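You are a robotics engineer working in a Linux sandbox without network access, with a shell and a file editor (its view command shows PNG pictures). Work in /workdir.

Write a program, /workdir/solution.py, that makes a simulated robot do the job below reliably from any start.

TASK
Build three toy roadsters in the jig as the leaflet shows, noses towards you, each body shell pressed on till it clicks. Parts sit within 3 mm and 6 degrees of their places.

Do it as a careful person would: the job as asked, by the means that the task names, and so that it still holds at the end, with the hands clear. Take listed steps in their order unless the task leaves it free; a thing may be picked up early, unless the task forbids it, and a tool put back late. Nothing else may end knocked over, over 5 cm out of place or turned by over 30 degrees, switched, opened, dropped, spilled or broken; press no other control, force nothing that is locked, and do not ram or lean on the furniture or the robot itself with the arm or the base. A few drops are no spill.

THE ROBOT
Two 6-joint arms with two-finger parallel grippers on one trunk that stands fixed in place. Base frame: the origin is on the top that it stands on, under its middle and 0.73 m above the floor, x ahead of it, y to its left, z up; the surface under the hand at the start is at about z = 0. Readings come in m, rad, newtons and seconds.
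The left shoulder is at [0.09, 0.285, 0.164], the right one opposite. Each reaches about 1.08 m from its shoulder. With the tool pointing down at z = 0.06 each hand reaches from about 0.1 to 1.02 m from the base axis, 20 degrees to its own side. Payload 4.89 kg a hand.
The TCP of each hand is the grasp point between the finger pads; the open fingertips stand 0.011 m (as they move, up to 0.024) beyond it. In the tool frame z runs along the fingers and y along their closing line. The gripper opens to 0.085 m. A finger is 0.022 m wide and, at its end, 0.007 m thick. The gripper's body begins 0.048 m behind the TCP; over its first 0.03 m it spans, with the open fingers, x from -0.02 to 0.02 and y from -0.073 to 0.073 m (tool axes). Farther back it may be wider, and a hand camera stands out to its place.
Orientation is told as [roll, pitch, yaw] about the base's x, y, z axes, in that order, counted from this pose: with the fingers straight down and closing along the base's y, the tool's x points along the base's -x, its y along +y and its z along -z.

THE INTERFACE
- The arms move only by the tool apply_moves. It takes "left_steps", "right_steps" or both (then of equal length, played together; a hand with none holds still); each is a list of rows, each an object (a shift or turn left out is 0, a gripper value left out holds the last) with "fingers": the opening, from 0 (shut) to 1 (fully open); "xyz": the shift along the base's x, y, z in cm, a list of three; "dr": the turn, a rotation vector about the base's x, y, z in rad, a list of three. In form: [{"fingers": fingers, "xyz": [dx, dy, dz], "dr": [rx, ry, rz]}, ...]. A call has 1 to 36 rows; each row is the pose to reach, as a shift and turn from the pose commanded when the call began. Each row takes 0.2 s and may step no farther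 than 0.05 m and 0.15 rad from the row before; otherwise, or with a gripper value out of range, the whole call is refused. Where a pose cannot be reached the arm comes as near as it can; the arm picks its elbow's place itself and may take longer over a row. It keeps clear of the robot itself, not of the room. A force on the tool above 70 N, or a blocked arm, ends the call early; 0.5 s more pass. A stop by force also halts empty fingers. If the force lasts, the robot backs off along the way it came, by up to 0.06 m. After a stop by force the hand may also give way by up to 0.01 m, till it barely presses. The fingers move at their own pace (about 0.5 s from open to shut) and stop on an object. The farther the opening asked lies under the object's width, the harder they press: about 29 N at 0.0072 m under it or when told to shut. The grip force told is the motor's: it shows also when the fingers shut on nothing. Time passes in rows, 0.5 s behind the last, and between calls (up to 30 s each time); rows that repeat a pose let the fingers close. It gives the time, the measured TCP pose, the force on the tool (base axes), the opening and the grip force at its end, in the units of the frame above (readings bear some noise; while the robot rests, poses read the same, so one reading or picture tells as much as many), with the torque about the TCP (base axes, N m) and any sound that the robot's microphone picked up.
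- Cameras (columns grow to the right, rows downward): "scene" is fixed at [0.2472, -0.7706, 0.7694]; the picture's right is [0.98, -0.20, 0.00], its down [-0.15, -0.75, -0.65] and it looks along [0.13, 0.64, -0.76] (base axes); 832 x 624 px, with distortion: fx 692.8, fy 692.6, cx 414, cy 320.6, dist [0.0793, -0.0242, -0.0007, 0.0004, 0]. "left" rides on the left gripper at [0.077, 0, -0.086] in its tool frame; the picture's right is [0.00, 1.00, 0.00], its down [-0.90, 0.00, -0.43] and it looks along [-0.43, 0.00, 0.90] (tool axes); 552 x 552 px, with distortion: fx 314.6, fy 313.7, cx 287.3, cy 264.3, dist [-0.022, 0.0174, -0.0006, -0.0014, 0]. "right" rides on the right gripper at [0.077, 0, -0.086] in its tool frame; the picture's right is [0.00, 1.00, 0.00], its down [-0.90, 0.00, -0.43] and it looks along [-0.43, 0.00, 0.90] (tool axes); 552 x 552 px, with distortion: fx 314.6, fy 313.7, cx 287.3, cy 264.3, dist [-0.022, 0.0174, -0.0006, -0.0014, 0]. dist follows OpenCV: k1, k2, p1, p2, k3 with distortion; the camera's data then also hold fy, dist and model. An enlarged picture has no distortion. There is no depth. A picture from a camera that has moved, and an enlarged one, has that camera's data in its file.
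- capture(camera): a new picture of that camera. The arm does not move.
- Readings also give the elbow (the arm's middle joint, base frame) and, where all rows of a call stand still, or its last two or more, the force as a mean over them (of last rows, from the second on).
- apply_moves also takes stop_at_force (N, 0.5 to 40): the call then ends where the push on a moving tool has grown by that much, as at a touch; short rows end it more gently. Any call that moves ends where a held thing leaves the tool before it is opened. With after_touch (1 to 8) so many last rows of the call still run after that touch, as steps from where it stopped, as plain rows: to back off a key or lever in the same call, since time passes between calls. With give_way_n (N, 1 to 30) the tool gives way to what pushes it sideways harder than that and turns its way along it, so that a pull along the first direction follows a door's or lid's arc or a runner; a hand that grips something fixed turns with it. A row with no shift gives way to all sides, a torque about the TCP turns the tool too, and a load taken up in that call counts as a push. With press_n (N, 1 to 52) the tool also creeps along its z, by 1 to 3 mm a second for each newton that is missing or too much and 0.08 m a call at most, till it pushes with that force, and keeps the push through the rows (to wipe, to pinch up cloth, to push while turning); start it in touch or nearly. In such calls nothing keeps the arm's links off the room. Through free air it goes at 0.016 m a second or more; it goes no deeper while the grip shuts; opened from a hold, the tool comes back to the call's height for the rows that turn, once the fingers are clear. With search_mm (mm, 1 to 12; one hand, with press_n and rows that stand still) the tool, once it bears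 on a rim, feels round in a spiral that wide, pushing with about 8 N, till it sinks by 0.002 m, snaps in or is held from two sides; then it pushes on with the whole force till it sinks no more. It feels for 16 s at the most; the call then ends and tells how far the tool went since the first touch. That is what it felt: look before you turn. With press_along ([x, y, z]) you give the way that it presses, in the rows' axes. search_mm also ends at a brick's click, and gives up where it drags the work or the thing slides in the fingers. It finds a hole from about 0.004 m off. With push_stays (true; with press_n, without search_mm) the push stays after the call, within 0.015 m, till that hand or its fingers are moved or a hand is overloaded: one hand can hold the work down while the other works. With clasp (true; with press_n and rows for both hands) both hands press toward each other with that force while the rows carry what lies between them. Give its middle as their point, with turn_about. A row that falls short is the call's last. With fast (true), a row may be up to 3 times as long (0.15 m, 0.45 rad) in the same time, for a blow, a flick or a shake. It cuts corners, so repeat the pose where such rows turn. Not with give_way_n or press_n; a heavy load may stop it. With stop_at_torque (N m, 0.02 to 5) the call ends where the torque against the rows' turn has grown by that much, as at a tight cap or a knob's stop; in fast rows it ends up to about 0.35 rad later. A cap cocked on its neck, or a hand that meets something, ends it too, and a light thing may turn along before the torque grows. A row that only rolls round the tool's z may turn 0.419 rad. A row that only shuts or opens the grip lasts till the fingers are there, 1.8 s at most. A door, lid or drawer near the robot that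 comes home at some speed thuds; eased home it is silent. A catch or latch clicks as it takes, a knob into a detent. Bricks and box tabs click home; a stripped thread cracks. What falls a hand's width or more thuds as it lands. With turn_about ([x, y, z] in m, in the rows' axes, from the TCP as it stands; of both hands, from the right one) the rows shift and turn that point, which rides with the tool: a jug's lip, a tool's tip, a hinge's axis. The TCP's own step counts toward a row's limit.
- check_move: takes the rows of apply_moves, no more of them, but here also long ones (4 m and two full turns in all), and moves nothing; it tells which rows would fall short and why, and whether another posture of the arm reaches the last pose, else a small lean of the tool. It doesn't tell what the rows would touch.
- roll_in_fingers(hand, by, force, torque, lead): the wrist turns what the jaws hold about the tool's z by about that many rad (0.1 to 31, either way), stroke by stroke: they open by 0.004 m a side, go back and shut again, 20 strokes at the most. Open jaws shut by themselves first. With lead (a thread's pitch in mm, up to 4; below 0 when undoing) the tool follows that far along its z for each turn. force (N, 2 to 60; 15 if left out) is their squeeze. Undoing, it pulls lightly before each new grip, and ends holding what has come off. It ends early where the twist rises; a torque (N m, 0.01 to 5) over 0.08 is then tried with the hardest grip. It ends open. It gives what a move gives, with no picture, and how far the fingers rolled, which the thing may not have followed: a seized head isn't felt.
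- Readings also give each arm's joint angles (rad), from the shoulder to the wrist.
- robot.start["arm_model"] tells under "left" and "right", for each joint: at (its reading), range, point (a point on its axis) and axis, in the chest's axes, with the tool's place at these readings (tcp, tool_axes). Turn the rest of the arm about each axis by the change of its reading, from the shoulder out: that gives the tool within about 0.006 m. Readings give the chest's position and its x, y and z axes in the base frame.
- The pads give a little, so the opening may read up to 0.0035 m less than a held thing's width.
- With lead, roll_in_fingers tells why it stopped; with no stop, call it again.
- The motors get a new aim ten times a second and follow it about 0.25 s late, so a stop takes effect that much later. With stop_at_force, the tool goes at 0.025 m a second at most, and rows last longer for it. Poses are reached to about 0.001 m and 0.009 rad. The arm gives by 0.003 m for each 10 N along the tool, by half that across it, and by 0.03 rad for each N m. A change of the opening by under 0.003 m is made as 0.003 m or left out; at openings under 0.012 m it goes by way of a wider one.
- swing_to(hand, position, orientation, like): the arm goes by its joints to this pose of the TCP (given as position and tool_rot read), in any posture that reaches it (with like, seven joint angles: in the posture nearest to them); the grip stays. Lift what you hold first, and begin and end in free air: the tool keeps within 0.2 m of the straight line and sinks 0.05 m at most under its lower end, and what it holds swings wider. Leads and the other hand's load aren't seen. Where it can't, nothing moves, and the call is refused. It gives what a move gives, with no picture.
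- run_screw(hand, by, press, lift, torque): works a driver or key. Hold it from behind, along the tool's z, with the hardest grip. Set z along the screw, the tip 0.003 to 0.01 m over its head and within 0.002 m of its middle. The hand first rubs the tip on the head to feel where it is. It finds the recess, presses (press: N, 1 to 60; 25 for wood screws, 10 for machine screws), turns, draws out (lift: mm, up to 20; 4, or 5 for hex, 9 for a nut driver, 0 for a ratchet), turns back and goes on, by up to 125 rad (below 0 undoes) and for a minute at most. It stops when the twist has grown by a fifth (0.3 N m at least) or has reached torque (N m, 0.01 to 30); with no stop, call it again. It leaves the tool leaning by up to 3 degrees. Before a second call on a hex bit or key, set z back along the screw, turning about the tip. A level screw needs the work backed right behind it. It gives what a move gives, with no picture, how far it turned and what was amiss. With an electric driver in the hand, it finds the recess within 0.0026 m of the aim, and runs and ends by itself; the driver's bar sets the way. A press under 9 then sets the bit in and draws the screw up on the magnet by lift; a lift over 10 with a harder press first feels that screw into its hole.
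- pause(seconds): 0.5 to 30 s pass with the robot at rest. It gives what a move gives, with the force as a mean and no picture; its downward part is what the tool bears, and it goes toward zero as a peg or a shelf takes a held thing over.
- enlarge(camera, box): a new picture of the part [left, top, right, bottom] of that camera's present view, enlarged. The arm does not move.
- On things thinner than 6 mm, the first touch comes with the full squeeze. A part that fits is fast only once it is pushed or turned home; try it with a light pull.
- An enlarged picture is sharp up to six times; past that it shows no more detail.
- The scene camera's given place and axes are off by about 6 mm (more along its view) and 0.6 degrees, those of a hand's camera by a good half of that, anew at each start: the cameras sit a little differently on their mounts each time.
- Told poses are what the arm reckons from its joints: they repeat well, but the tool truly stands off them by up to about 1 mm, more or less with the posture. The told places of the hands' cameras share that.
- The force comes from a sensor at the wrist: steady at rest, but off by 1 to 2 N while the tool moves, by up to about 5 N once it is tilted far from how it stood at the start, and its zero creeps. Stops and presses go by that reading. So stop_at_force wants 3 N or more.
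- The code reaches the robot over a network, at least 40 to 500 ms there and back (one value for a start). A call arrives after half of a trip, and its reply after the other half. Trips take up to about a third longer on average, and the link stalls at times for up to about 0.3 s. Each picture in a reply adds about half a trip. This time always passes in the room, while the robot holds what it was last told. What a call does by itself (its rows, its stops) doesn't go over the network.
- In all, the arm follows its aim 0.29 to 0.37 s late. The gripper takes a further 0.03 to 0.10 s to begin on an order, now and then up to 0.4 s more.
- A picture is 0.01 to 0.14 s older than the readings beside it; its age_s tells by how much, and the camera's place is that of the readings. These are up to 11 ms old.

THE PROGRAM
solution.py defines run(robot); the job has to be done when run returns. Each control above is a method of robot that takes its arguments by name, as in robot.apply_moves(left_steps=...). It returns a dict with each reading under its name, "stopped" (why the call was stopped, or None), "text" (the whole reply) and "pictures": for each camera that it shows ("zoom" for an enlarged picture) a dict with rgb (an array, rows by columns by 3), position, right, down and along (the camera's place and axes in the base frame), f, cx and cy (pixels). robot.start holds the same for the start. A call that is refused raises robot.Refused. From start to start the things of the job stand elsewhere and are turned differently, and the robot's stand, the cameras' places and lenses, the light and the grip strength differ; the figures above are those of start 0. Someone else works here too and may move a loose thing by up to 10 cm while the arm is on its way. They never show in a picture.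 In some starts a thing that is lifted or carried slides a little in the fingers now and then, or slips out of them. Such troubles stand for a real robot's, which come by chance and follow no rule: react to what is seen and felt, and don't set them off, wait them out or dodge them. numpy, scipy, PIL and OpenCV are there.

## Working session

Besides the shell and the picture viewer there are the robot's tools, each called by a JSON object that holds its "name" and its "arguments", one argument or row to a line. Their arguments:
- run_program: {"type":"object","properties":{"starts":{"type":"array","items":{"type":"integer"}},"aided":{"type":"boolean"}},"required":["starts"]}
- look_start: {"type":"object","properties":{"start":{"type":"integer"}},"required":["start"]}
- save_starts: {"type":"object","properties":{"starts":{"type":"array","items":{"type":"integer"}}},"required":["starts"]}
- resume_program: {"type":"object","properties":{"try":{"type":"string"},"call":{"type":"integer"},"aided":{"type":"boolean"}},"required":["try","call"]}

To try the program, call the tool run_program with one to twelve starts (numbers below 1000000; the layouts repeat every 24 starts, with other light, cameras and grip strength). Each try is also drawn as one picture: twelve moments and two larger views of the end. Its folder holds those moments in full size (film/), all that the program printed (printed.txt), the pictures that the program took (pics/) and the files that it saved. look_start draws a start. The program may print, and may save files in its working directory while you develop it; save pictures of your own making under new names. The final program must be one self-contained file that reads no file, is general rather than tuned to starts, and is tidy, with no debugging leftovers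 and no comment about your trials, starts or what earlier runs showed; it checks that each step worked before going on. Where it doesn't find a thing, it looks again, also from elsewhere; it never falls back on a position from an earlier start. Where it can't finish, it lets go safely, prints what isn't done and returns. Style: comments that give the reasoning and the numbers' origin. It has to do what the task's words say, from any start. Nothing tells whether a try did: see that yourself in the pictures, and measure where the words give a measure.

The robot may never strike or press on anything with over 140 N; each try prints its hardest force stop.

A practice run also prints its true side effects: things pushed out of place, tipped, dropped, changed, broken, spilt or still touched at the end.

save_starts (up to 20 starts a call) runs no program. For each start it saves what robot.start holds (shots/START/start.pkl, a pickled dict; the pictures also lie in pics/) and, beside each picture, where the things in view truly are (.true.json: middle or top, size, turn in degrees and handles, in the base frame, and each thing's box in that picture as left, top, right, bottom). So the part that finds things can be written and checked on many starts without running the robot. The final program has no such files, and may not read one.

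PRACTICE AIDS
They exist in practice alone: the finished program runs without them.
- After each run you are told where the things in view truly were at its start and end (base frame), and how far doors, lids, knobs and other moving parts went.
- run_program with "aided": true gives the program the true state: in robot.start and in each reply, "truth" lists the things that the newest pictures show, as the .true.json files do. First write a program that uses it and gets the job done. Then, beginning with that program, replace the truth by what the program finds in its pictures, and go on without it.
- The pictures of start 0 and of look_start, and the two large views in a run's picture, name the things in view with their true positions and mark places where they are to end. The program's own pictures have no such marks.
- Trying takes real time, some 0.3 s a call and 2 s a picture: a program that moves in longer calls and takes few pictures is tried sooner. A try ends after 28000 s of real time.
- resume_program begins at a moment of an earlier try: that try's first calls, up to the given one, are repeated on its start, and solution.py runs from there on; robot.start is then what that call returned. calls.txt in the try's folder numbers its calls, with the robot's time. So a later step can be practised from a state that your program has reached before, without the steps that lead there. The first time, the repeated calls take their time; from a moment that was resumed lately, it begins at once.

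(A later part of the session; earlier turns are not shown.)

{"name": "run_program", "arguments": {
  "starts": [74,75,76,77],
  "aided": true
}}

```text
start 74: the program ran to its end; ended at 716 s after 345 calls; force stops 0; side effects: none; picture: runs/024_start74/film.png
truly, at the start (base frame, m): roadster chassis middle [0.155, 0.148, 0.007], turned -58.0 degrees; wheel axle middle [0.493, 0.326, 0.013], turned -24.0 degrees; wheel axle middle [0.48, 0.297, 0.013], turned -24.0 degrees; seat tub middle [0.355, -0.232, 0.013], turned -9.0 degrees; roadster chassis middle [0.292, 0.188, 0.007], turned -109.0 degrees; wheel axle middle [0.467, 0.268, 0.013], turned -24.0 degrees; wheel axle middle [0.454, 0.238, 0.013], turned -24.0 degrees; seat tub middle [0.354, -0.405, 0.013], turned 18.0 degrees; roadster chassis middle [0.248, 0.329, 0.007], turned -59.0 degrees; wheel axle middle [0.441, 0.209, 0.013], turned -24.0 degrees; wheel axle middle [0.428, 0.18, 0.013], turned -24.0 degrees; seat tub middle [0.279, -0.493, 0.013], turned -78.0 degrees; body shell middle [0.235, -0.209, 0.015], turned -89.0 degrees; body shell middle [0.257, -0.294, 0.015], turned -111.0 degrees; body shell middle [0.241, -0.389, 0.015], turned -94.0 degrees; roadster leaflet middle [0.518, -0.377, 0.133], turned -83.0 degrees
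truly, at the end (base frame, m): roadster chassis middle [0.281, -0.03, 0.021], turned -90.0 degrees; wheel axle middle [0.248, 0.059, 0.018], turned -90.0 degrees; wheel axle middle [0.315, 0.059, 0.018], turned -90.0 degrees; seat tub middle [0.283, -0.03, 0.03], turned -90.0 degrees; wheel axle middle [0.249, -0.03, 0.018], turned -90.0 degrees; wheel axle middle [0.249, -0.118, 0.018], turned -90.0 degrees; seat tub middle [0.282, -0.118, 0.03], turned -90.0 degrees; wheel axle middle [0.316, -0.03, 0.018], turned -90.0 degrees; wheel axle middle [0.315, -0.117, 0.018], turned -90.0 degrees; seat tub middle [0.282, 0.058, 0.03], turned -90.0 degrees; body shell middle [0.281, -0.118, 0.031], turned -90.0 degrees; body shell middle [0.281, -0.03, 0.031], turned -90.0 degrees; body shell middle [0.28, 0.058, 0.031], turned -90.0 degrees
Trying again: the wheel axle slipped out of the fingers.
Trying again: the body shell slipped out of the fingers.
Three roadsters stand in the jig.
END 716s sim, 1000s real

start 75: the program ran to its end; ended at 714 s after 303 calls; force stops 0; side effects: none; picture: runs/024_start75/film.png
truly, at the start (base frame, m): roadster chassis middle [0.189, 0.205, 0.007], turned -83.0 degrees; wheel axle middle [0.466, 0.355, 0.013], turned 1.0 degrees; wheel axle middle [0.467, 0.323, 0.013], turned 1.0 degrees; seat tub middle [0.367, -0.194, 0.013], turned 3.0 degrees; roadster chassis middle [0.352, 0.2, 0.007], turned -96.0 degrees; wheel axle middle [0.467, 0.291, 0.013], turned 1.0 degrees; wheel axle middle [0.468, 0.259, 0.013], turned 1.0 degrees; seat tub middle [0.338, -0.355, 0.013], turned -10.0 degrees; roadster chassis middle [0.351, 0.281, 0.007], turned -68.0 degrees; wheel axle middle [0.469,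 0.227, 0.013], turned 1.0 degrees; wheel axle middle [0.47, 0.195, 0.013], turned 1.0 degrees; seat tub middle [0.28, -0.445, 0.013], turned -114.0 degrees; body shell middle [0.255, -0.18, 0.015], turned -93.0 degrees; body shell middle [0.249, -0.25, 0.015], turned -85.0 degrees; body shell middle [0.235, -0.328, 0.015], turned -85.0 degrees; roadster leaflet middle [0.549, -0.331, 0.133], turned -103.0 degrees
truly, at the end (base frame, m): roadster chassis middle [0.281, 0.108, 0.021], turned -89.0 degrees; wheel axle middle [0.249, -0.068, 0.018], turned -90.0 degrees; wheel axle middle [0.315, -0.068, 0.018], turned -90.0 degrees; seat tub middle [0.283, -0.068, 0.03], turned -90.0 degrees; roadster chassis middle [0.281, -0.068, 0.021], turned -90.0 degrees; wheel axle middle [0.315, 0.108, 0.018], turned -90.0 degrees; wheel axle middle [0.315, 0.019, 0.018], turned -90.0 degrees; seat tub middle [0.283, 0.02, 0.03], turned -90.0 degrees; roadster chassis middle [0.281, 0.02, 0.021], turned -90.0 degrees; wheel axle middle [0.249, 0.02, 0.018], turned -90.0 degrees; wheel axle middle [0.249, 0.108, 0.018], turned -89.0 degrees; seat tub middle [0.283, 0.108, 0.03], turned -89.0 degrees; body shell middle [0.281, -0.068, 0.031], turned -90.0 degrees; body shell middle [0.281, 0.02, 0.031], turned -90.0 degrees; body shell middle [0.281, 0.108, 0.031], turned -90.0 degrees
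Three roadsters stand in the jig.
END 714s sim, 911s real

start 76: the program ran to its end; ended at 737 s after 328 calls; force stops 0; side effects: none; picture: runs/024_start76/film.png
truly, at the start (base frame, m): roadster chassis middle [0.272, 0.26, 0.007], turned -93.0 degrees; wheel axle middle [0.486, 0.345, 0.013], turned -18.0 degrees; wheel axle middle [0.476, 0.314, 0.013], turned -18.0 degrees; seat tub middle [0.438, -0.124, 0.013], turned 10.0 degrees; roadster chassis middle [0.179, 0.331, 0.007], turned -76.0 degrees; wheel axle middle [0.466, 0.284, 0.013], turned -18.0 degrees; wheel axle middle [0.456, 0.253, 0.013], turned -18.0 degrees; seat tub middle [0.365, -0.167, 0.013], turned 28.0 degrees; roadster chassis middle [0.233, 0.433, 0.007], turned -77.0 degrees; wheel axle middle [0.446, 0.223, 0.013], turned -18.0 degrees; wheel axle middle [0.436, 0.192, 0.013], turned -18.0 degrees; seat tub middle [0.373, -0.314, 0.013], turned -93.0 degrees; body shell middle [0.147, -0.188, 0.015], turned -87.0 degrees; body shell middle [0.193, -0.295, 0.015], turned -93.0 degrees; roadster leaflet middle [0.598, -0.223, 0.133], turned -97.0 degrees; axle rack middle [0.461, 0.269, 0.004], turned -108.0 degrees
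truly, at the end (base frame, m): roadster chassis middle [0.281, -0.018, 0.021], turned -90.0 degrees; wheel axle middle [0.316, 0.069, 0.018], turned -91.0 degrees; wheel axle middle [0.249, 0.158, 0.018], turned -91.0 degrees; seat tub middle [0.282, 0.159, 0.03], turned -90.0 degrees; wheel axle middle [0.315, 0.158, 0.018], turned -90.0 degrees; wheel axle middle [0.25, -0.018, 0.018], turned -89.0 degrees; seat tub middle [0.283, 0.069, 0.03], turned -91.0 degrees; roadster chassis middle [0.281, 0.07, 0.021], turned -90.0 degrees; wheel axle middle [0.315, -0.018, 0.018], turned -90.0 degrees; wheel axle middle [0.25, 0.07, 0.018], turned -90.0 degrees; seat tub middle [0.282, -0.018, 0.03], turned -90.0 degrees; body shell middle [0.281, -0.018, 0.031], turned -90.0 degrees; body shell middle [0.281, 0.07, 0.031], turned -91.0 degrees; body shell middle [0.281, 0.158, 0.031], turned -91.0 degrees
Trying again: the fingers did not get hold of the chassis as planned.
Three roadsters stand in the jig.
END 737s sim, 968s real

start 77: the program ran to its end; ended at 833 s after 340 calls; force stops 0; side effects: none; picture: runs/024_start77/film.png
truly, at the start (base frame, m): roadster chassis middle [0.174, 0.245, 0.007], turned -59.0 degrees; wheel axle middle [0.438, 0.408, 0.013], turned -11.0 degrees; wheel axle middle [0.432, 0.376, 0.013], turned -11.0 degrees; seat tub middle [0.359, -0.159, 0.013], turned 20.0 degrees; roadster chassis middle [0.29, 0.337, 0.007], turned -73.0 degrees; wheel axle middle [0.425, 0.345, 0.013], turned -11.0 degrees; wheel axle middle [0.419, 0.314, 0.013], turned -11.0 degrees; seat tub middle [0.358, -0.261, 0.013], turned 7.0 degrees; roadster chassis middle [0.256, 0.415, 0.007], turned -88.0 degrees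; wheel axle middle [0.413, 0.282, 0.013], turned -11.0 degrees; wheel axle middle [0.407, 0.251, 0.013], turned -11.0 degrees; seat tub middle [0.331, -0.358, 0.013], turned -105.0 degrees; body shell middle [0.189, -0.279, 0.015], turned -106.0 degrees; roadster leaflet middle [0.575, -0.274, 0.133], turned -106.0 degrees; axle rack middle [0.422, 0.33, 0.004], turned -101.0 degrees
truly, at the end (base frame, m): roadster chassis middle [0.281, 0.07, 0.021], turned -90.0 degrees; wheel axle middle [0.315, 0.157, 0.018], turned -90.0 degrees; wheel axle middle [0.249, 0.157, 0.018], turned 90.0 degrees; seat tub middle [0.283, -0.018, 0.03], turned -90.0 degrees; roadster chassis middle [0.281, -0.018, 0.021], turned -90.0 degrees; wheel axle middle [0.316, 0.07, 0.018], turned -90.0 degrees; wheel axle middle [0.315, -0.018, 0.018], turned -90.0 degrees; seat tub middle [0.283, 0.07, 0.03], turned -90.0 degrees; roadster chassis middle [0.281, 0.157, 0.021], turned -90.0 degrees; wheel axle middle [0.249, -0.018, 0.018], turned -90.0 degrees; wheel axle middle [0.249, 0.07, 0.018], turned -90.0 degrees; seat tub middle [0.282, 0.157, 0.03], turned -90.0 degrees; body shell middle [0.281, -0.018, 0.031], turned -90.0 degrees; body shell middle [0.281, 0.07, 0.031], turned -90.0 degrees; body shell middle [0.281, 0.157, 0.031], turned -90.0 degrees
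Trying again: the wheel axle slipped out of the fingers.
Trying again: the fingers met something beside the body shell.
Three roadsters stand in the jig.
END 833s sim, 1095s real
```

```bash
cd /workdir && ls w/src && wc -l w/src/* && cat w/build.sh && cat w/sabotage.py
```

```text
00_head.py
10_geometry.py
20_models.py
30_vision.py
40_arm.py
50_bench.py
60_finding.py
70_handling.py
   11 w/src/00_head.py
  172 w/src/10_geometry.py
  222 w/src/20_models.py
  253 w/src/30_vision.py
  221 w/src/40_arm.py
  189 w/src/50_bench.py
  334 w/src/60_finding.py
  457 w/src/70_handling.py
 1859 total
#!/bin/bash
cd /workdir
if [ "$1" = final ]; then cat w/src/*.py | grep -v '^ *note(' > solution.py; else cat w/src/*.py w/dev.py "$@" > solution.py; fi
python3 -c "import solution" && rm -rf __pycache__


_follow = Arm.follow
_RNG = []
_DROPS = collections.Counter()
def _follow2(self, poses, gap=None, **options):
    if not _RNG: _RNG.append(np.random.default_rng(int(self.lens['rgb'].sum())))
    rng = _RNG[0]
    if (self.load and not options and np.linalg.norm((poses[-1] - self.aim)[:2, 3]) > .05 and self.width == self.load.kind.pinches[0].width
            and abs(poses[-1][0, 3] - .282) < .05 and poses[-1][2, 3] > .07 and _DROPS[self.load.kind] < 2 and rng.random() < (.2 if self.load.kind is AXLE else .35)):
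        _DROPS[self.load.kind] += 1
        n = min(len(poses), 34)
        k = int(rng.integers(max(3, n - 10), max(4, n - 1)))
        rows = (poses + [poses[-1]] * 2)[:k + 1]
        steps = self.steps(rows)
        steps[self.name + '_steps'][-1]['fingers'] = (self.width + .02) / .085
        self.read(self.robot.apply_moves(**steps))
        self.aim = self.pose
        note("SABOTAGE", None, [], self.load.kind.name, six(self.pose)[:3])
        return _follow(self, [self.aim] * 3, self.width - .008)
    return _follow(self, poses, gap, **options)
Arm.follow = _follow2
```

```bash
cd /workdir && w/build.sh final && awk 'length>100' solution.py | head; grep -n "note(" solution.py; wc -l solution.py; sed -n 1,660p solution.py
```

```text
1832 solution.py
"""Build three toy roadsters in the jig, noses towards the robot.

The leaflet's steps are taken in order: three chassis into the nests, six wheel axles into their
slots, three seat tubs, and three body shells, each pressed down until its click is heard.

Everything is found by fitting edge models to pictures from the hands' cameras, whose mounts are
first calibrated on the jig. Each part is seen from close by before it is gripped, again in the
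fingers together with its seat, and once more after it has been let go. A part that has been moved
or has slipped is looked for anew; one that cannot be put in as it lies is first laid down upright.
"""

import collections
import functools
import itertools
import operator

import cv2
import numpy as np
from scipy.optimize import least_squares
from scipy.spatial import ConvexHull
from scipy.spatial.distance import cdist
from scipy.spatial.transform import Rotation

MM = 1e-3
DEG = np.pi / 180


# ---------------------------------------------------------------- poses (4 x 4 matrices)

def shift(x=0.0, y=0.0, z=0.0):
    pose = np.eye(4)
    pose[:3, 3] = x, y, z
    return pose


def turn(x=0.0, y=0.0, z=0.0):
    """A pure rotation, given as a rotation vector."""
    pose = np.eye(4)
    pose[:3, :3] = cv2.Rodrigues(np.array([x, y, z], float))[0]
    return pose


def inverse(pose):
    return np.linalg.inv(pose)


def apply(pose, points):
    return np.asarray(points) @ pose[:3, :3].T + pose[:3, 3]


def nudge(x):
    """The pose that shifts by x[:3] and turns by x[3:]."""
    return shift(*x[:3]) @ turn(*x[3:])


def rotation_vector(pose):
    return Rotation.from_matrix(pose[:3, :3]).as_rotvec()


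def heading(pose):
    """The turn about the vertical, read from the y axis, which a lean about y leaves alone."""
    return np.arctan2(-pose[0, 1], pose[1, 1])


def tilt(pose):
    """The angle between the pose's z axis and the vertical."""
    return np.arccos(np.clip(pose[2, 2], -1, 1))


def wrap(angle):
    return (angle + np.pi) % (2 * np.pi) - np.pi


def unit(vectors):
    return vectors / (np.linalg.norm(vectors, axis=-1, keepdims=True) + 1e-12)


def grid(half_x, half_y, step):
    """Level shifts that cover a rectangle."""
    xs, ys = (np.arange(-n, n + 1) * step for n in (round(half_x / step), round(half_y / step)))
    return np.array([(x, y, 0.0) for x in xs for y in ys])


def turned(pose, angle):
    """The pose, turned about the vertical through its origin."""
    return shift(*pose[:3, 3]) @ turn(z=angle) @ shift(*-pose[:3, 3]) @ pose


# ---------------------------------------------------------------- shapes

def box(x0, x1, y0, y1, z0, z1):
    return prism("z", z0, z1, [(x0, y0), (x1, y0), (x1, y1), (x0, y1)])


def prism(axis, start, end, profile):
    """A convex profile (in the two other axes) drawn out along an axis."""
    return np.array([np.insert(np.array(profile, float), "xyz".index(axis), level, axis=1)
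                     for level in (start, end)])


def circle(a, b, radius, corners=16):
    angles = np.arange(corners) * 2 * np.pi / corners
    return np.stack([a + radius * np.cos(angles), b + radius * np.sin(angles)], axis=1)


def mirrored(axes, *items):
    """The items together with their mirror images along each of the named axes."""
    items = [np.array(item, float) for item in items]
    for axis in axes:
        items += [item * np.where(np.arange(3) == "xyz".index(axis), -1, 1) for item in items]
    return items


class Shape:
    """A thing as points along its edges, and as convex blocks that hide what is behind them.

    It is built from lofts (stacks of rings with equally many corners, mm) and from lines on its
    surface (corners in mm, and the way the surface faces there).
    """

    def __init__(self, lofts, lines=(), spacing=1.5, skin=0.15):
        edges, self.blocks = [], []
        for rings in lofts:
            edges.append(self._edges_of(rings))
            for pair in zip(rings, rings[1:]):
                planes = ConvexHull(np.concatenate(pair)).equations
                planes = planes[np.unique(planes.round(2), axis=0, return_index=True)[1]]
                # Blocks are a skin smaller than the thing, so they do not hide their own edges.
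                self.blocks.append((planes[:, :3], (planes[:, 3] + skin) * MM))
        for corners, facing in lines:
            edges.append([(a, b, facing, (0, 0, 0)) for a, b in zip(corners, corners[1:])])
        edges = np.concatenate(edges)
        a, b = edges[:, 0], edges[:, 1]
        lengths = np.linalg.norm(b - a, axis=1)
        counts = np.ceil(lengths / spacing).astype(int)
        index = np.repeat(np.arange(len(a)), counts)
        share = np.concatenate([(np.arange(n) + 0.5) / n for n in counts if n])[:, None]
        self.points = (a[index] + share * (b - a)[index]) * MM
        self.tangents = unit(b - a)[index]
        self.weights = lengths[index] / counts[index] / spacing
        self.faces = edges[index, 2:]
        self.corners = np.concatenate([rings.reshape(-1, 3) for rings in lofts]) * MM
        self.middle = (self.corners.min(0) + self.corners.max(0)) / 2
        self.radius = np.linalg.norm(self.corners - self.middle, axis=1).max()

    @staticmethod
    def _edges_of(rings):
        """Each edge of a loft as its two ends and the normals of the two faces that meet there."""
        following = np.roll(rings, -1, axis=1)
        centres = rings.mean(1)
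        sides = unit(np.cross(following[1:] - rings[:-1], rings[1:] - following[:-1]))
        sides *= np.sign(np.sum(sides * (rings[:-1] - centres[:-1, None])))
        caps = unit(np.cross(rings, following).sum(1)[[0, -1]])
        caps *= np.sign(np.sum(caps * (centres[[0, -1]] - centres[[1, -2]]), axis=1))[:, None]
        caps = np.broadcast_to(caps[:, None], (2,) + rings.shape[1:])
        bands = np.concatenate([caps[:1], sides, caps[1:]])
        around = np.stack([rings, following, bands[:-1], bands[1:]], axis=2)
        along = np.stack([rings[:-1], rings[1:], sides, np.roll(sides, 1, axis=1)], axis=2)
        return np.concatenate([around.reshape(-1, 4, 3), along.reshape(-1, 4, 3)])

    def hides(self, eye, points):
        """For each point, whether a block lies between it and the eye (in the shape's frame)."""
        hidden = np.zeros(len(points), bool)
        for normals, offsets in self.blocks:
            height = points @ normals.T + offsets
            rise = normals @ eye + offsets - height + 1e-12
            crossing = -height / rise
            enters = np.where(rise < 0, crossing, 0.0).max(1)
            leaves = np.where(rise > 0, crossing, 1.0).min(1)
            hidden |= np.maximum(enters, 0.0) < np.minimum(leaves, 1.0)
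        return hidden

    def outline(self, eye, at_most=5000):
        """The indices of the points that the eye sees on a contour or on a surface line."""
        front = np.einsum("nfk,nk->nf", self.faces, eye - self.points) > 0
        index = np.flatnonzero(front[:, 0] != front[:, 1])
        index = index[::len(index) // at_most + 1]
        return index[~self.hides(eye, self.points[index])]

    def distance(self, points):
        """A lower bound of each point's distance from the shape; below zero inside it."""
        heights = [points @ normals.T + offsets for normals, offsets in self.blocks]
        return np.min([height.max(1) for height in heights], axis=0)


# ---------------------------------------------------------------- the things of the job
# Sizes are in mm, measured on the things. Each frame has x from nose to tail, z up, and its origin
# under the middle (for the axle: in the middle of its rod, which lies along y).

NEST_PITCH = 88     # from one nest of the jig to the next
BOARD_TOP = 6       # the jig's board
NEST_TOP = 14       # the pedestal that a chassis lies on
FLOOR = 2.8         # the chassis's floor, on which axles and tub lie
AXLE_X = 33         # the axle slots, either side of the middle
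WHEEL_RADIUS = 9
ROD_RADIUS = 1.2
RACK_FLOOR = 4      # the bottom of the grooves in the axle rack
HOUSING = 90        # half the width of an arm's base where it overhangs the table


def jig_shape():
    def stop(inner, outer):
        lead_in = np.sign(inner)
        return [(inner, BOARD_TOP), (outer, BOARD_TOP), (outer, 15.8), (inner + lead_in, 15.8),
                (inner, 14.5)]

    nest = [box(-49.9, 49.9, -11.8, 11.8, BOARD_TOP, NEST_TOP),
            prism("y", -10, 10, stop(51.6, 57.5)), prism("y", -10, 10, stop(-53.6, -59.5)),
            *mirrored("y", prism("x", -12, 12, stop(18.5, 23)))]
    screws = [prism("z", BOARD_TOP, 7, circle(x, 126.2, 3.8, 12)) for x in (-50.3, 59.9)]
    return Shape([box(-79.3, 69.4, -134.3, 134.3, 0, BOARD_TOP), *mirrored("y", *screws),
                  *[block + [0, k * NEST_PITCH, 0] for k in (-1, 0, 1) for block in nest]],
                 spacing=2.5)


def chassis_shape():
    plate = [(50.9, 14.7), (-43.2, 14.7), (-50.9, 8.8),
             (-50.9, -8.8), (-43.2, -14.7), (50.9, -14.7)]
    rib = [(1.8, FLOOR), (6, FLOOR), (6, 9.8), (5.2, 10.8), (3.4, 10.8), (1.8, 8.8)]
    ribs = [prism("y", -12.9, 12.9, [(AXLE_X + side * x, z) for x, z in rib]) for side in (-1, 1)]
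    post = prism("z", FLOOR, 13.6, circle(44.5, 0, 3.4, 12))
    sill = box(-21.9, 21.9, 14.8, 18, 0, 9.7)
    bumper = box(-52.3, -50.4, -6.6, 6.6, FLOOR, 4.8)
    return Shape([prism("z", 0, FLOOR, plate), *mirrored("x", *ribs, post), *mirrored("y", sill),
                  bumper])


def axle_shape():
    tyre = (15.9, 8.2), (16.85, WHEEL_RADIUS), (22.1, WHEEL_RADIUS), (22.9, 8.15)
    wheel = [np.insert(circle(0, 0, radius, 20), 1, y, axis=1) for y, radius in tyre]
    return Shape([*mirrored("y", wheel), prism("y", -15.9, 15.9, circle(0, 0, ROD_RADIUS, 8))])


def tub_shape():
    tab = box(24.4, 38.5, -7, 7, 8.1, 9.6)
    backrest = box(12.1, 16.1, 1.7, 12, 17.7, 25.1)
    dashboard = box(-13.4, -9.8, -12.7, 12.7, 17.7, 20.1)
    return Shape([box(-26.3, 26.3, -14, 14, 0, 8.4), box(-13.8, 16.5, -13.5, 13.5, 8.4, 17.7),
                  *mirrored("x", tab), *mirrored("y", backrest), dashboard])


@functools.cache
def shell_shape(squeeze=1.0):
    """The hollow shell gives in a grip: all of it narrows, by the factor `squeeze`."""
    stations = [  # x, half width, height
        (-56.65, 15.25, 13.8), (-53.85, 17.45, 14.95), (-50.35, 19.4, 16.55), (-43, 21.95, 18.1),
        (-33, 22.25, 19.5), (-18, 21.35, 20.45), (0, 20.95, 20.4), (18, 21.45, 20.8),
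        (33, 22.25, 21.5), (46, 21.9, 20.35), (54.15, 20, 18.85), (56.05, 15.9, 16.1)]
    half = [(1.02, 0), (1, 0.44), (0.97, 0.85), (0.94, 0.92), (0.45, 0.998)]
    section = half + [(0, 1)] + [(-y, z) for y, z in reversed(half)]
    body = np.array([[(x, width * y, height * z) for y, z in section]
                     for x, width, height in stations])
    screen = prism("y", -15.8, 15.8,
                   [(-19.85, 20.3), (-18.35, 20.3), (-15.15, 28.5), (-16.65, 28.2)])
    stripe = [(-56.5, 0, 14.25), (-56.5, 3.05, 14.25), (-50.35, 3.05, 16.9), (-43, 3.05, 18.45),
              (-33, 3.05, 19.8), (-21, 3.05, 20.6)]
    cockpit = [(-15, 14.9, 20.2), (18.45, 14.9, 20.7), (18.45, 0, 21.1)]
    arch = [(x, 22.45, z) for x, z in circle(AXLE_X, 2.15, 10.5)[:9]]
    lines = [(line, (0, 0, 1)) for line in mirrored("y", stripe, cockpit)]
    lines += [(line, (0, np.sign(line[0, 1]), 0)) for line in mirrored("xy", arch)]
    scale = (1, squeeze, 1)
    return Shape([body * scale, screen * scale], [(line * scale, facing) for line, facing in lines],
                 skin=0.5)


def leaflet_shape(margin=0.0):
    """An A3 card that leans back on a prop; the origin is the middle of its front edge.

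    White card is faint on a grey table, so the outlines of the pictures printed on it count too.
    They are given across the card and up its slope.
    """
    prints = [[(-57, 29), (-194, 29), (-194, 107), (-57, 107), (-57, 29)],
              [(66, 105), (94, 70), (-17, 36), (-43, 77)], [(198, 52), (124, 30), (106, 59)]]
    prints += [[(y, 189), (y - 72, 168), (y - 90, 195)] for y in (95, -4, -103)]
    prints += [[(y, 45), (y, 100), (y - 22.5, 100), (y - 22.5, 45)] for y in (-70, -114.5, -159.5)]
    slope = unit(np.array([137, 0, 264]))
    facing = np.cross(slope, (0, 1, 0))
    lines = [([up * slope + (0, y, 0) for y, up in line], facing) for line in prints]
    return Shape([prism("y", -210, 210, [(0, 0), (193, 0), (137, 264)])], lines, spacing=5,
                 skin=0.15 - margin)


def stand_shape():
    """The foot, the clamp and the mast that stand between the two arms, with a little to spare."""
    return Shape([prism("z", 0, 60, circle(0, 0, 60, 12)), box(-130, 65, -35, 35, 0, 120),
                  box(-250, 10, -25, 25, 0, 800)], spacing=50)


def pedestal_shape():
    """The column that an arm turns on."""
    return Shape([prism("z", 0, 25, circle(0, 0, 78)), prism("z", 0, 230, circle(0, 0, 64))],
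                 spacing=50)


def housing_shape():
    """The room that an arm's base takes up above its foot; measured by touch."""
    return Shape([box(-HOUSING, HOUSING, -HOUSING, HOUSING, 32, 230)], spacing=50)


def tip_reach(gap):
    """How far the fingertips stand beyond the TCP; measured by touching the table at these gaps."""
    gaps, reaches = (0, 28, 36, 46, 60, 70, 85), (24.3, 23.8, 23.3, 21.8, 19, 16.2, 11.2)
    return np.interp(gap / MM, gaps, reaches) * MM


@functools.cache
def hand_shape(gap_mm):
    """Pads, finger links and palm in the tool frame, at an opening in whole mm."""
    y, tip = gap_mm / 2, tip_reach(gap_mm * MM) / MM
    pad = box(-11, 11, y, y + 7.5, tip - 38, tip)
    bracket = prism("x", -9, 9, [(y + 7, tip - 12), (y + 12, tip - 18), (y + 16, tip - 38),
                                 (y + 7, tip - 38)])
    links = prism("x", -20, 20, [(y + 2, tip - 38), (y + 18, tip - 38), (y + 34, tip - 58),
                                 (max(y + 30, 66), -80), (2, -80), (2, -52)])
    return Shape(mirrored("y", pad, bracket, links), spacing=4, skin=-0.8)


class Thing:
    """A shape at a pose in the base frame; a part of a roadster also has its kind."""

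    def __init__(self, shape, pose, kind=None):
        self.shape, self.pose, self.kind = shape, pose, kind
        self.merit = 0.0    # how well it matched the picture that it was found in

    @property
    def middle(self):
        return apply(self.pose, self.shape.middle)

    @property
    def corners(self):
        return apply(self.pose, self.shape.corners)

    @property
    def bottom(self):
        return self.corners[:, 2].min()

    @property
    def points(self):
        return apply(self.pose, self.shape.points[::3])

    def at(self, pose):
        return Thing(self.shape, pose, self.kind)

    def distance(self, points):
        return self.shape.distance(apply(inverse(self.pose), points))

    def hides(self, eye, points):
        back = inverse(self.pose)
        return self.shape.hides(apply(back, eye), apply(back, points))


class Pinch:
    """Where a part can be gripped, given in mm and degrees.
< truncated lines 355-359 >
...   """

    def __init__(self, width, tips, yaw=0, roll=0, snug=False):
        self.width, self.snug = width * MM, snug
        self.slant = 58 * DEG if roll == 180 else 0.0
        self.frame = shift(*np.multiply(tips, MM)) @ turn(z=yaw * DEG) @ turn(x=roll * DEG)


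class Kind:
    """A kind of part, and how it is gripped and put in. Lengths are given in mm."""

    def __init__(self, name, shape, seats, entry, bears, pinches):
        self.name, self.shape = name, shape
        # A chassis has its seat in the nest; all other seats are on the chassis.
        self.seats = [shift(x * MM, 0, z * MM) for x, z in seats]
        self.entry = entry * MM     # from this far above its seat, it still touches nothing
        self.bears = bears * MM     # if it bears higher above its seat than this, it is on a rim
        # The first is for putting it in. The others get it out of a tight place, or right it.
        self.pinches = pinches

    def at(self, pose):
        return Thing(self.shape, pose, self)


def from_either_side(width, x, y, z):
    return [Pinch(width, (x, side * y, z), roll=-90 * side) for side in (1, -1)]


JIG, LEAFLET = jig_shape(), leaflet_shape()
# In the first pinch the tips stay over 1 mm clear of what stands beside the part: the jig's side
# stops (chassis), the ridges of the rack (axle), the chassis's sills (tub).
CHASSIS = Kind("chassis", chassis_shape(), [(0, NEST_TOP)], entry=5, bears=1, pinches=[
    Pinch(36, (0, 0, 3.2)), Pinch(36, (0, 0, 8), roll=180), *from_either_side(10, 0, 6, 5),
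    *[Pinch(20.9, (x, 0, 4.5), yaw=90) for x in (37.4, -37.4)]])
AXLE = Kind("wheel axle", axle_shape(), [(x, FLOOR + ROD_RADIUS) for x in (AXLE_X, -AXLE_X)],
            entry=11, bears=4, pinches=[
    Pinch(45.8, (0, 0, -4.5)), *from_either_side(18, 0, 13, 0),
    *[Pinch(18, (0, y, -4), yaw=90) for y in (19.4, -19.4)]])
TUB = Kind("seat tub", tub_shape(), [(0, FLOOR)], entry=11, bears=2, pinches=[
    Pinch(27, (0, 0, 9)), Pinch(28, (0, 0, 9), roll=180), *from_either_side(25.4, 8, 3, 12.6),
    Pinch(30.3, (1.35, 0, 11), yaw=90), *[Pinch(28, (x, 0, 2)) for x in (18, -18)]])
SHELL = Kind("body shell", shell_shape(), [(0, 2)], entry=29, bears=3.5, pinches=[
    Pinch(43.6, (0, 0, 4)), Pinch(43.6, (0, 0, 13), roll=180), *from_either_side(20.3, 2, 10, 10.2),
    Pinch(37.6, (37.3, 0, 8), yaw=90, snug=True),
    *[Pinch(6.1, (2, y, 13), snug=True) for y in (18, -18)],
    *[Pinch(3, (0, y, 10), roll=180) for y in (20, -20)],
    *[Pinch(44.5, (x, 0, 4)) for x in (38, -38)]])
KINDS = CHASSIS, AXLE, TUB, SHELL   # in the leaflet's order


# ---------------------------------------------------------------- seeing
# Things are found by their edges, not by their shade: glare can make the black chassis as bright
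# as the table, and shadow can make the tub as dark.

EDGE_FLOOR = 1.5    # grey levels per pixel; a camera's grain stays below this after smoothing
TILE = 0.12
TABLE_TILES = grid(0.36, 0.72, TILE) + (0.33, 0, 0)
IN_PLACE = np.zeros((1, 3))    # the shifts of a sweep that does not shift
MERIT = operator.attrgetter("merit")


def edge_field(image, blur):
    """Per pixel, the squared colour gradient as a vector at twice its angle.

    Doubling the angle makes dark-to-light and light-to-dark alike, so an edge's strength across a
    given normal is a dot product with `doubled(normal)`.
    """
    image = cv2.GaussianBlur(image, (0, 0), blur)
    gx, gy = (cv2.Sobel(image, -1, dx, 1 - dx, scale=1 / 8) for dx in (1, 0))
    return np.dstack([(gx * gx - gy * gy).mean(2), (2 * gx * gy).mean(2)])


def doubled(normals):
    x, y = normals.T
    return np.stack([x * x - y * y, 2 * x * y], axis=1).astype(np.float32)


def balanced(normals, weights):
    """Weights that sum to 1 and give all directions an equal say.

    A long part's sides match wherever it is along them; its few cross edges must count as much.
    """
    moments = normals.T @ (normals * weights[:, None]) / weights.sum() + 0.02 * np.eye(2)
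    weights = weights * np.einsum("ni,ij,nj->n", normals, np.linalg.inv(moments), normals)
    return weights / weights.sum()


def sample(image, pixels):
    return cv2.remap(image, pixels.astype(np.float32), None, cv2.INTER_LINEAR)


class View:
    """An enlarged (so undistorted) picture from a hand's camera, and where it was taken from."""

    def __init__(self, picture, hand, mount):
        self.rgb = picture["rgb"]
        self.f, self.centre = picture["f"], np.array([picture["cx"], picture["cy"]], np.float32)
        self.hand = hand
        self.camera = hand.pose @ mount
        self.eye = self.camera[:3, 3]
        self.ground = self.eye - self.camera[:3, 2] * self.eye[2] / self.camera[2, 2]
        # The square root lifts the faint edges within dark parts.
        self.image = np.sqrt(self.rgb.astype(np.float32) * 255)
        self.field = edge_field(self.image, 0.9)
        self.explained = []     # pixels on the edges of known things, which count less in sweeps

    def pixels(self, seen):
        """Where points that are given in the camera's frame appear."""
        return self.centre + self.f * seen[..., :2] / np.maximum(seen[..., 2:], 0.01)

    def project(self, points):
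        return self.pixels(apply(inverse(self.camera), points))

    def normals(self, points, tangents):
        along = unit(self.project(points + 1e-4 * tangents) - self.project(points))
        return along[:, ::-1] * [1, -1]

    def scale(self, point):
        """Pixels per metre at that point."""
        return self.f / max((point - self.eye) @ self.camera[:3, 2], 0.05)

    def shows(self, points, screens=()):
        """Which points are within the picture, and behind neither the hand nor a screen."""
        pixels = self.project(points)
        shown = ((pixels > 3) & (pixels < np.array(self.rgb.shape[1::-1]) - 4)).all(1)
        for screen in (self.hand, *screens):
            shown[shown] = ~screen.hides(self.eye, points[shown])
        return shown

    def outline(self, things, screens=()):
        """Points, tangents and weights of the contours of the things that should be in sight."""
        found = []
        for thing in things:
            shape = thing.shape
            index = shape.outline(apply(inverse(thing.pose), self.eye))
            others = [other for other in (*things, *screens) if other is not thing]
            index = index[self.shows(apply(thing.pose, shape.points[index]), others)]
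            found.append((apply(thing.pose, shape.points[index]),
                          shape.tangents[index] @ thing.pose[:3, :3].T, shape.weights[index]))
        return [np.concatenate(column) for column in zip(*found)]

    def share(self, thing, screens=()):
        """How much of the thing's contour is in sight."""
        whole = thing.shape.outline(apply(inverse(thing.pose), self.eye))
        return len(self.outline([thing], screens)[0]) / max(len(whole), 1)

    def nearest_edges(self, points, tangents, reach):
        """Per contour point: its normal, and the offset (px) and strength of an edge along it."""
        normals = self.normals(points, tangents)
        span = max(3, int(reach * self.scale(points.mean(0))))
        steps = np.arange(-span, span + 1)
        pixels = self.project(points)[:, None] + steps[:, None] * normals[:, None]
        across = sample(self.field, pixels)
        profile = np.sqrt(np.maximum(np.einsum("nsk,nk->ns", across, doubled(normals)), 0))
        before, here, after = profile[:, :-2], profile[:, 1:-1], profile[:, 2:]
        peaks = np.where((here > before) & (here >= after) & (here > EDGE_FLOOR), here, 0)
        best = np.arange(len(points)), (peaks * np.exp(-1.5 * (steps[1:-1] / span) ** 2)).argmax(1)
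        vertex = 0.5 * (before - after)[best] / np.minimum((before - 2 * here + after)[best], -1e-6)
        return normals, steps[1:-1][best[1]] + np.clip(vertex, -1, 1), peaks[best]

    def backing(self, points, tangents, weights, least=20):
        """The share of a contour that lies on an edge of the picture, to 0.3 mm or a pixel.

        Fewer than `least` points could do so by chance, and count for nothing.
        """
        if weights.sum() < least:
            return 0.0
        normals, offsets, strengths = self.nearest_edges(points, tangents, 0.7 * MM)
        near = np.exp(-0.5 * (offsets / max(0.9, 0.3 * MM * self.scale(points.mean(0)))) ** 2)
        return np.average(near * np.minimum(strengths / (2 * EDGE_FLOOR), 1),
                          weights=balanced(normals, weights))

    def support(self, things, screens=()):
        return self.backing(*self.outline(things, screens))

    def transparency(self, thing, others):
        """How well the picture shows those contours of the others that the thing ought to hide."""
        contour = self.outline(others)
        hidden = thing.hides(self.eye, contour[0])
        return self.backing(*(column[hidden] for column in contour))

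    def coarse_field(self, point, step):
        """An edge field in which all edges count alike and are about a step wide, and its zoom."""
        size = self.image.shape[1]
        zoom = round(size * min(1.0, 2.5 / (step * self.scale(point)))) / size
        small = cv2.resize(self.image, None, fx=zoom, fy=zoom, interpolation=cv2.INTER_AREA)
        field = edge_field(small, 0.7)
        field /= np.linalg.norm(field, axis=2, keepdims=True) + (3 * EDGE_FLOOR) ** 2
        weights = np.ones_like(field)
        for pixel in self.explained:
            cv2.circle(weights, np.round(pixel * zoom).astype(int).tolist(), 1, (0.4, 0.4), -1)
        return cv2.GaussianBlur(field * weights, (0, 0), 0.7), zoom


def spread(x, y, z, roll, pitch, yaw):
    """How far a pose may be off, in mm and degrees."""
    return np.array([x * MM, y * MM, z * MM, roll * DEG, pitch * DEG, yaw * DEG])


def align(views, things, frame, doubt, reaches, screens=()):
    """The rigid motion that lays the things' contours on the edges in the views.

    `doubt` is the motion's expected size along and about the axes of `frame`. Edges are sought
    within each of the `reaches` (mm) in turn; far ones count less, so clutter does not pull.
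    """
    x = np.zeros(6)

    def motion(x):
        return frame @ nudge(x) @ inverse(frame)

    for reach in reaches:
        moved = [thing.at(motion(x) @ thing.pose) for thing in things]
        probes = [motion(x + 1e-5 * axis) @ inverse(motion(x)) for axis in np.eye(6)]
        hessian, gradient = np.diag(doubt ** -2.0), -x / doubt ** 2
        for view in views:
            points, tangents, weights = view.outline(moved, screens)
            if len(points) < 10:
                continue
            normals, offsets, strengths = view.nearest_edges(points, tangents, reach * MM)
            pixels = view.project(points)
            slopes = np.stack([((view.project(apply(probe, points)) - pixels) * normals).sum(1)
                               for probe in probes], axis=1) / 1e-5
            noise = max(0.6, 0.4 * reach * MM * view.scale(points.mean(0)))
            weights *= np.minimum(strengths / (4 * EDGE_FLOOR), 1) / (noise ** 2 + offsets ** 2)
            # Neighbouring points err alike: about six of them are worth one measurement.
            hessian += slopes.T @ (slopes * weights[:, None]) / 6
            gradient += slopes.T @ (weights * offsets) / 6
        x += np.linalg.solve(hessian, gradient)
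    return motion(x)


def sweep(view, shape, poses, shifts, step, screens=()):
    """How well the shape matches at each of the poses (rows), moved by each shift (columns)."""
    field, zoom = view.coarse_field(poses[0][:3, 3], step)
    moves = (shifts @ view.camera[:3, :3]).astype(np.float32)[:, None]
    scores = np.zeros((len(poses), len(shifts)))
    for row, pose in zip(scores, poses):
        index = shape.outline(apply(inverse(pose), view.eye), at_most=160)
        for screen in screens:
            index = index[~screen.hides(view.eye, apply(pose, shape.points[index]))]
        if len(index) < 10:
            continue
        points = apply(pose, shape.points[index])
        normals = view.normals(points, shape.tangents[index] @ pose[:3, :3].T)
        pixels = view.pixels(apply(inverse(view.camera), points).astype(np.float32) + moves)
        sought = doubled(normals) * balanced(normals, shape.weights[index])[:, None]
        met = sample(field, (pixels + 0.5) * zoom - 0.5)
        row[:] = met.reshape(len(shifts), -1) @ sought.astype(np.float32).ravel()
    return scores


def best_matches(views, shape, poses, shifts, step, count, screens=()):
    """The (score, pose) of the best few matches of a sweep that are not the same match again."""
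    scores = np.mean([sweep(view, shape, poses, shifts, step, screens) for view in views], axis=0)
    matches = []
    for flat in np.argsort(-scores, axis=None)[:60 * count]:
        row, column = np.unravel_index(flat, scores.shape)
        pose = shift(*shifts[column]) @ poses[row]
        if all(np.linalg.norm(apply(pose - other, shape.corners), axis=1).max() > 3 * step
               for _, other in matches):
            matches.append((scores[row, column], pose))
            if len(matches) == count:
                break
    return matches


def best_fit(views, thing, poses, shifts, step, doubt, screens=(), count=4, frame=None):
    """The thing where it fits best: the best matches of a sweep, each aligned, judged by support.

    The doubt is given in the thing's own frame, unless there is another.
    """
    fits = []
    for _, pose in best_matches(views, thing.shape, poses, shifts, step, count, screens):
        reaches = np.geomspace(1.5 * step / MM, 0.6, 7)
        axes = pose if frame is None else frame
        motion = align(views, [thing.at(pose)], axes, doubt, reaches, screens)
        fit = thing.at(motion @ pose)
        fit.merit = np.mean([view.support([fit], screens) for view in views])
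        fits.append(fit)
    return max(fits, key=MERIT)


def scan(view, shape, poses, step, screens, count, tiles=TABLE_TILES):
    """Matches of the shape, in any of the poses about the origin, on the tiles that are in view.

    Within a tile, the same edges of the shape are its contour.
    """
    field, zoom = view.coarse_field(view.ground, step)
    width = shape.radius / 4 * view.scale(view.ground) * zoom
    busy = cv2.GaussianBlur(np.linalg.norm(field, axis=2), (0, 0), width)
    matches = []
    for centre in tiles:
        shifts = grid(TILE / 2, TILE / 2, step)
        shifts = shifts[view.shows(centre + shifts, screens)]
        if len(shifts):
            # Bare table has next to no edges, and is not worth the time.
            shifts = shifts[sample(busy, view.project(centre + shifts)[None] * zoom)[0] > 0.06]
        if len(shifts):
            centred = [shift(*centre) @ pose for pose in poses]
            matches += best_matches([view], shape, centred, shifts, step, count)
    return sorted(matches, key=lambda match: -match[0])
```

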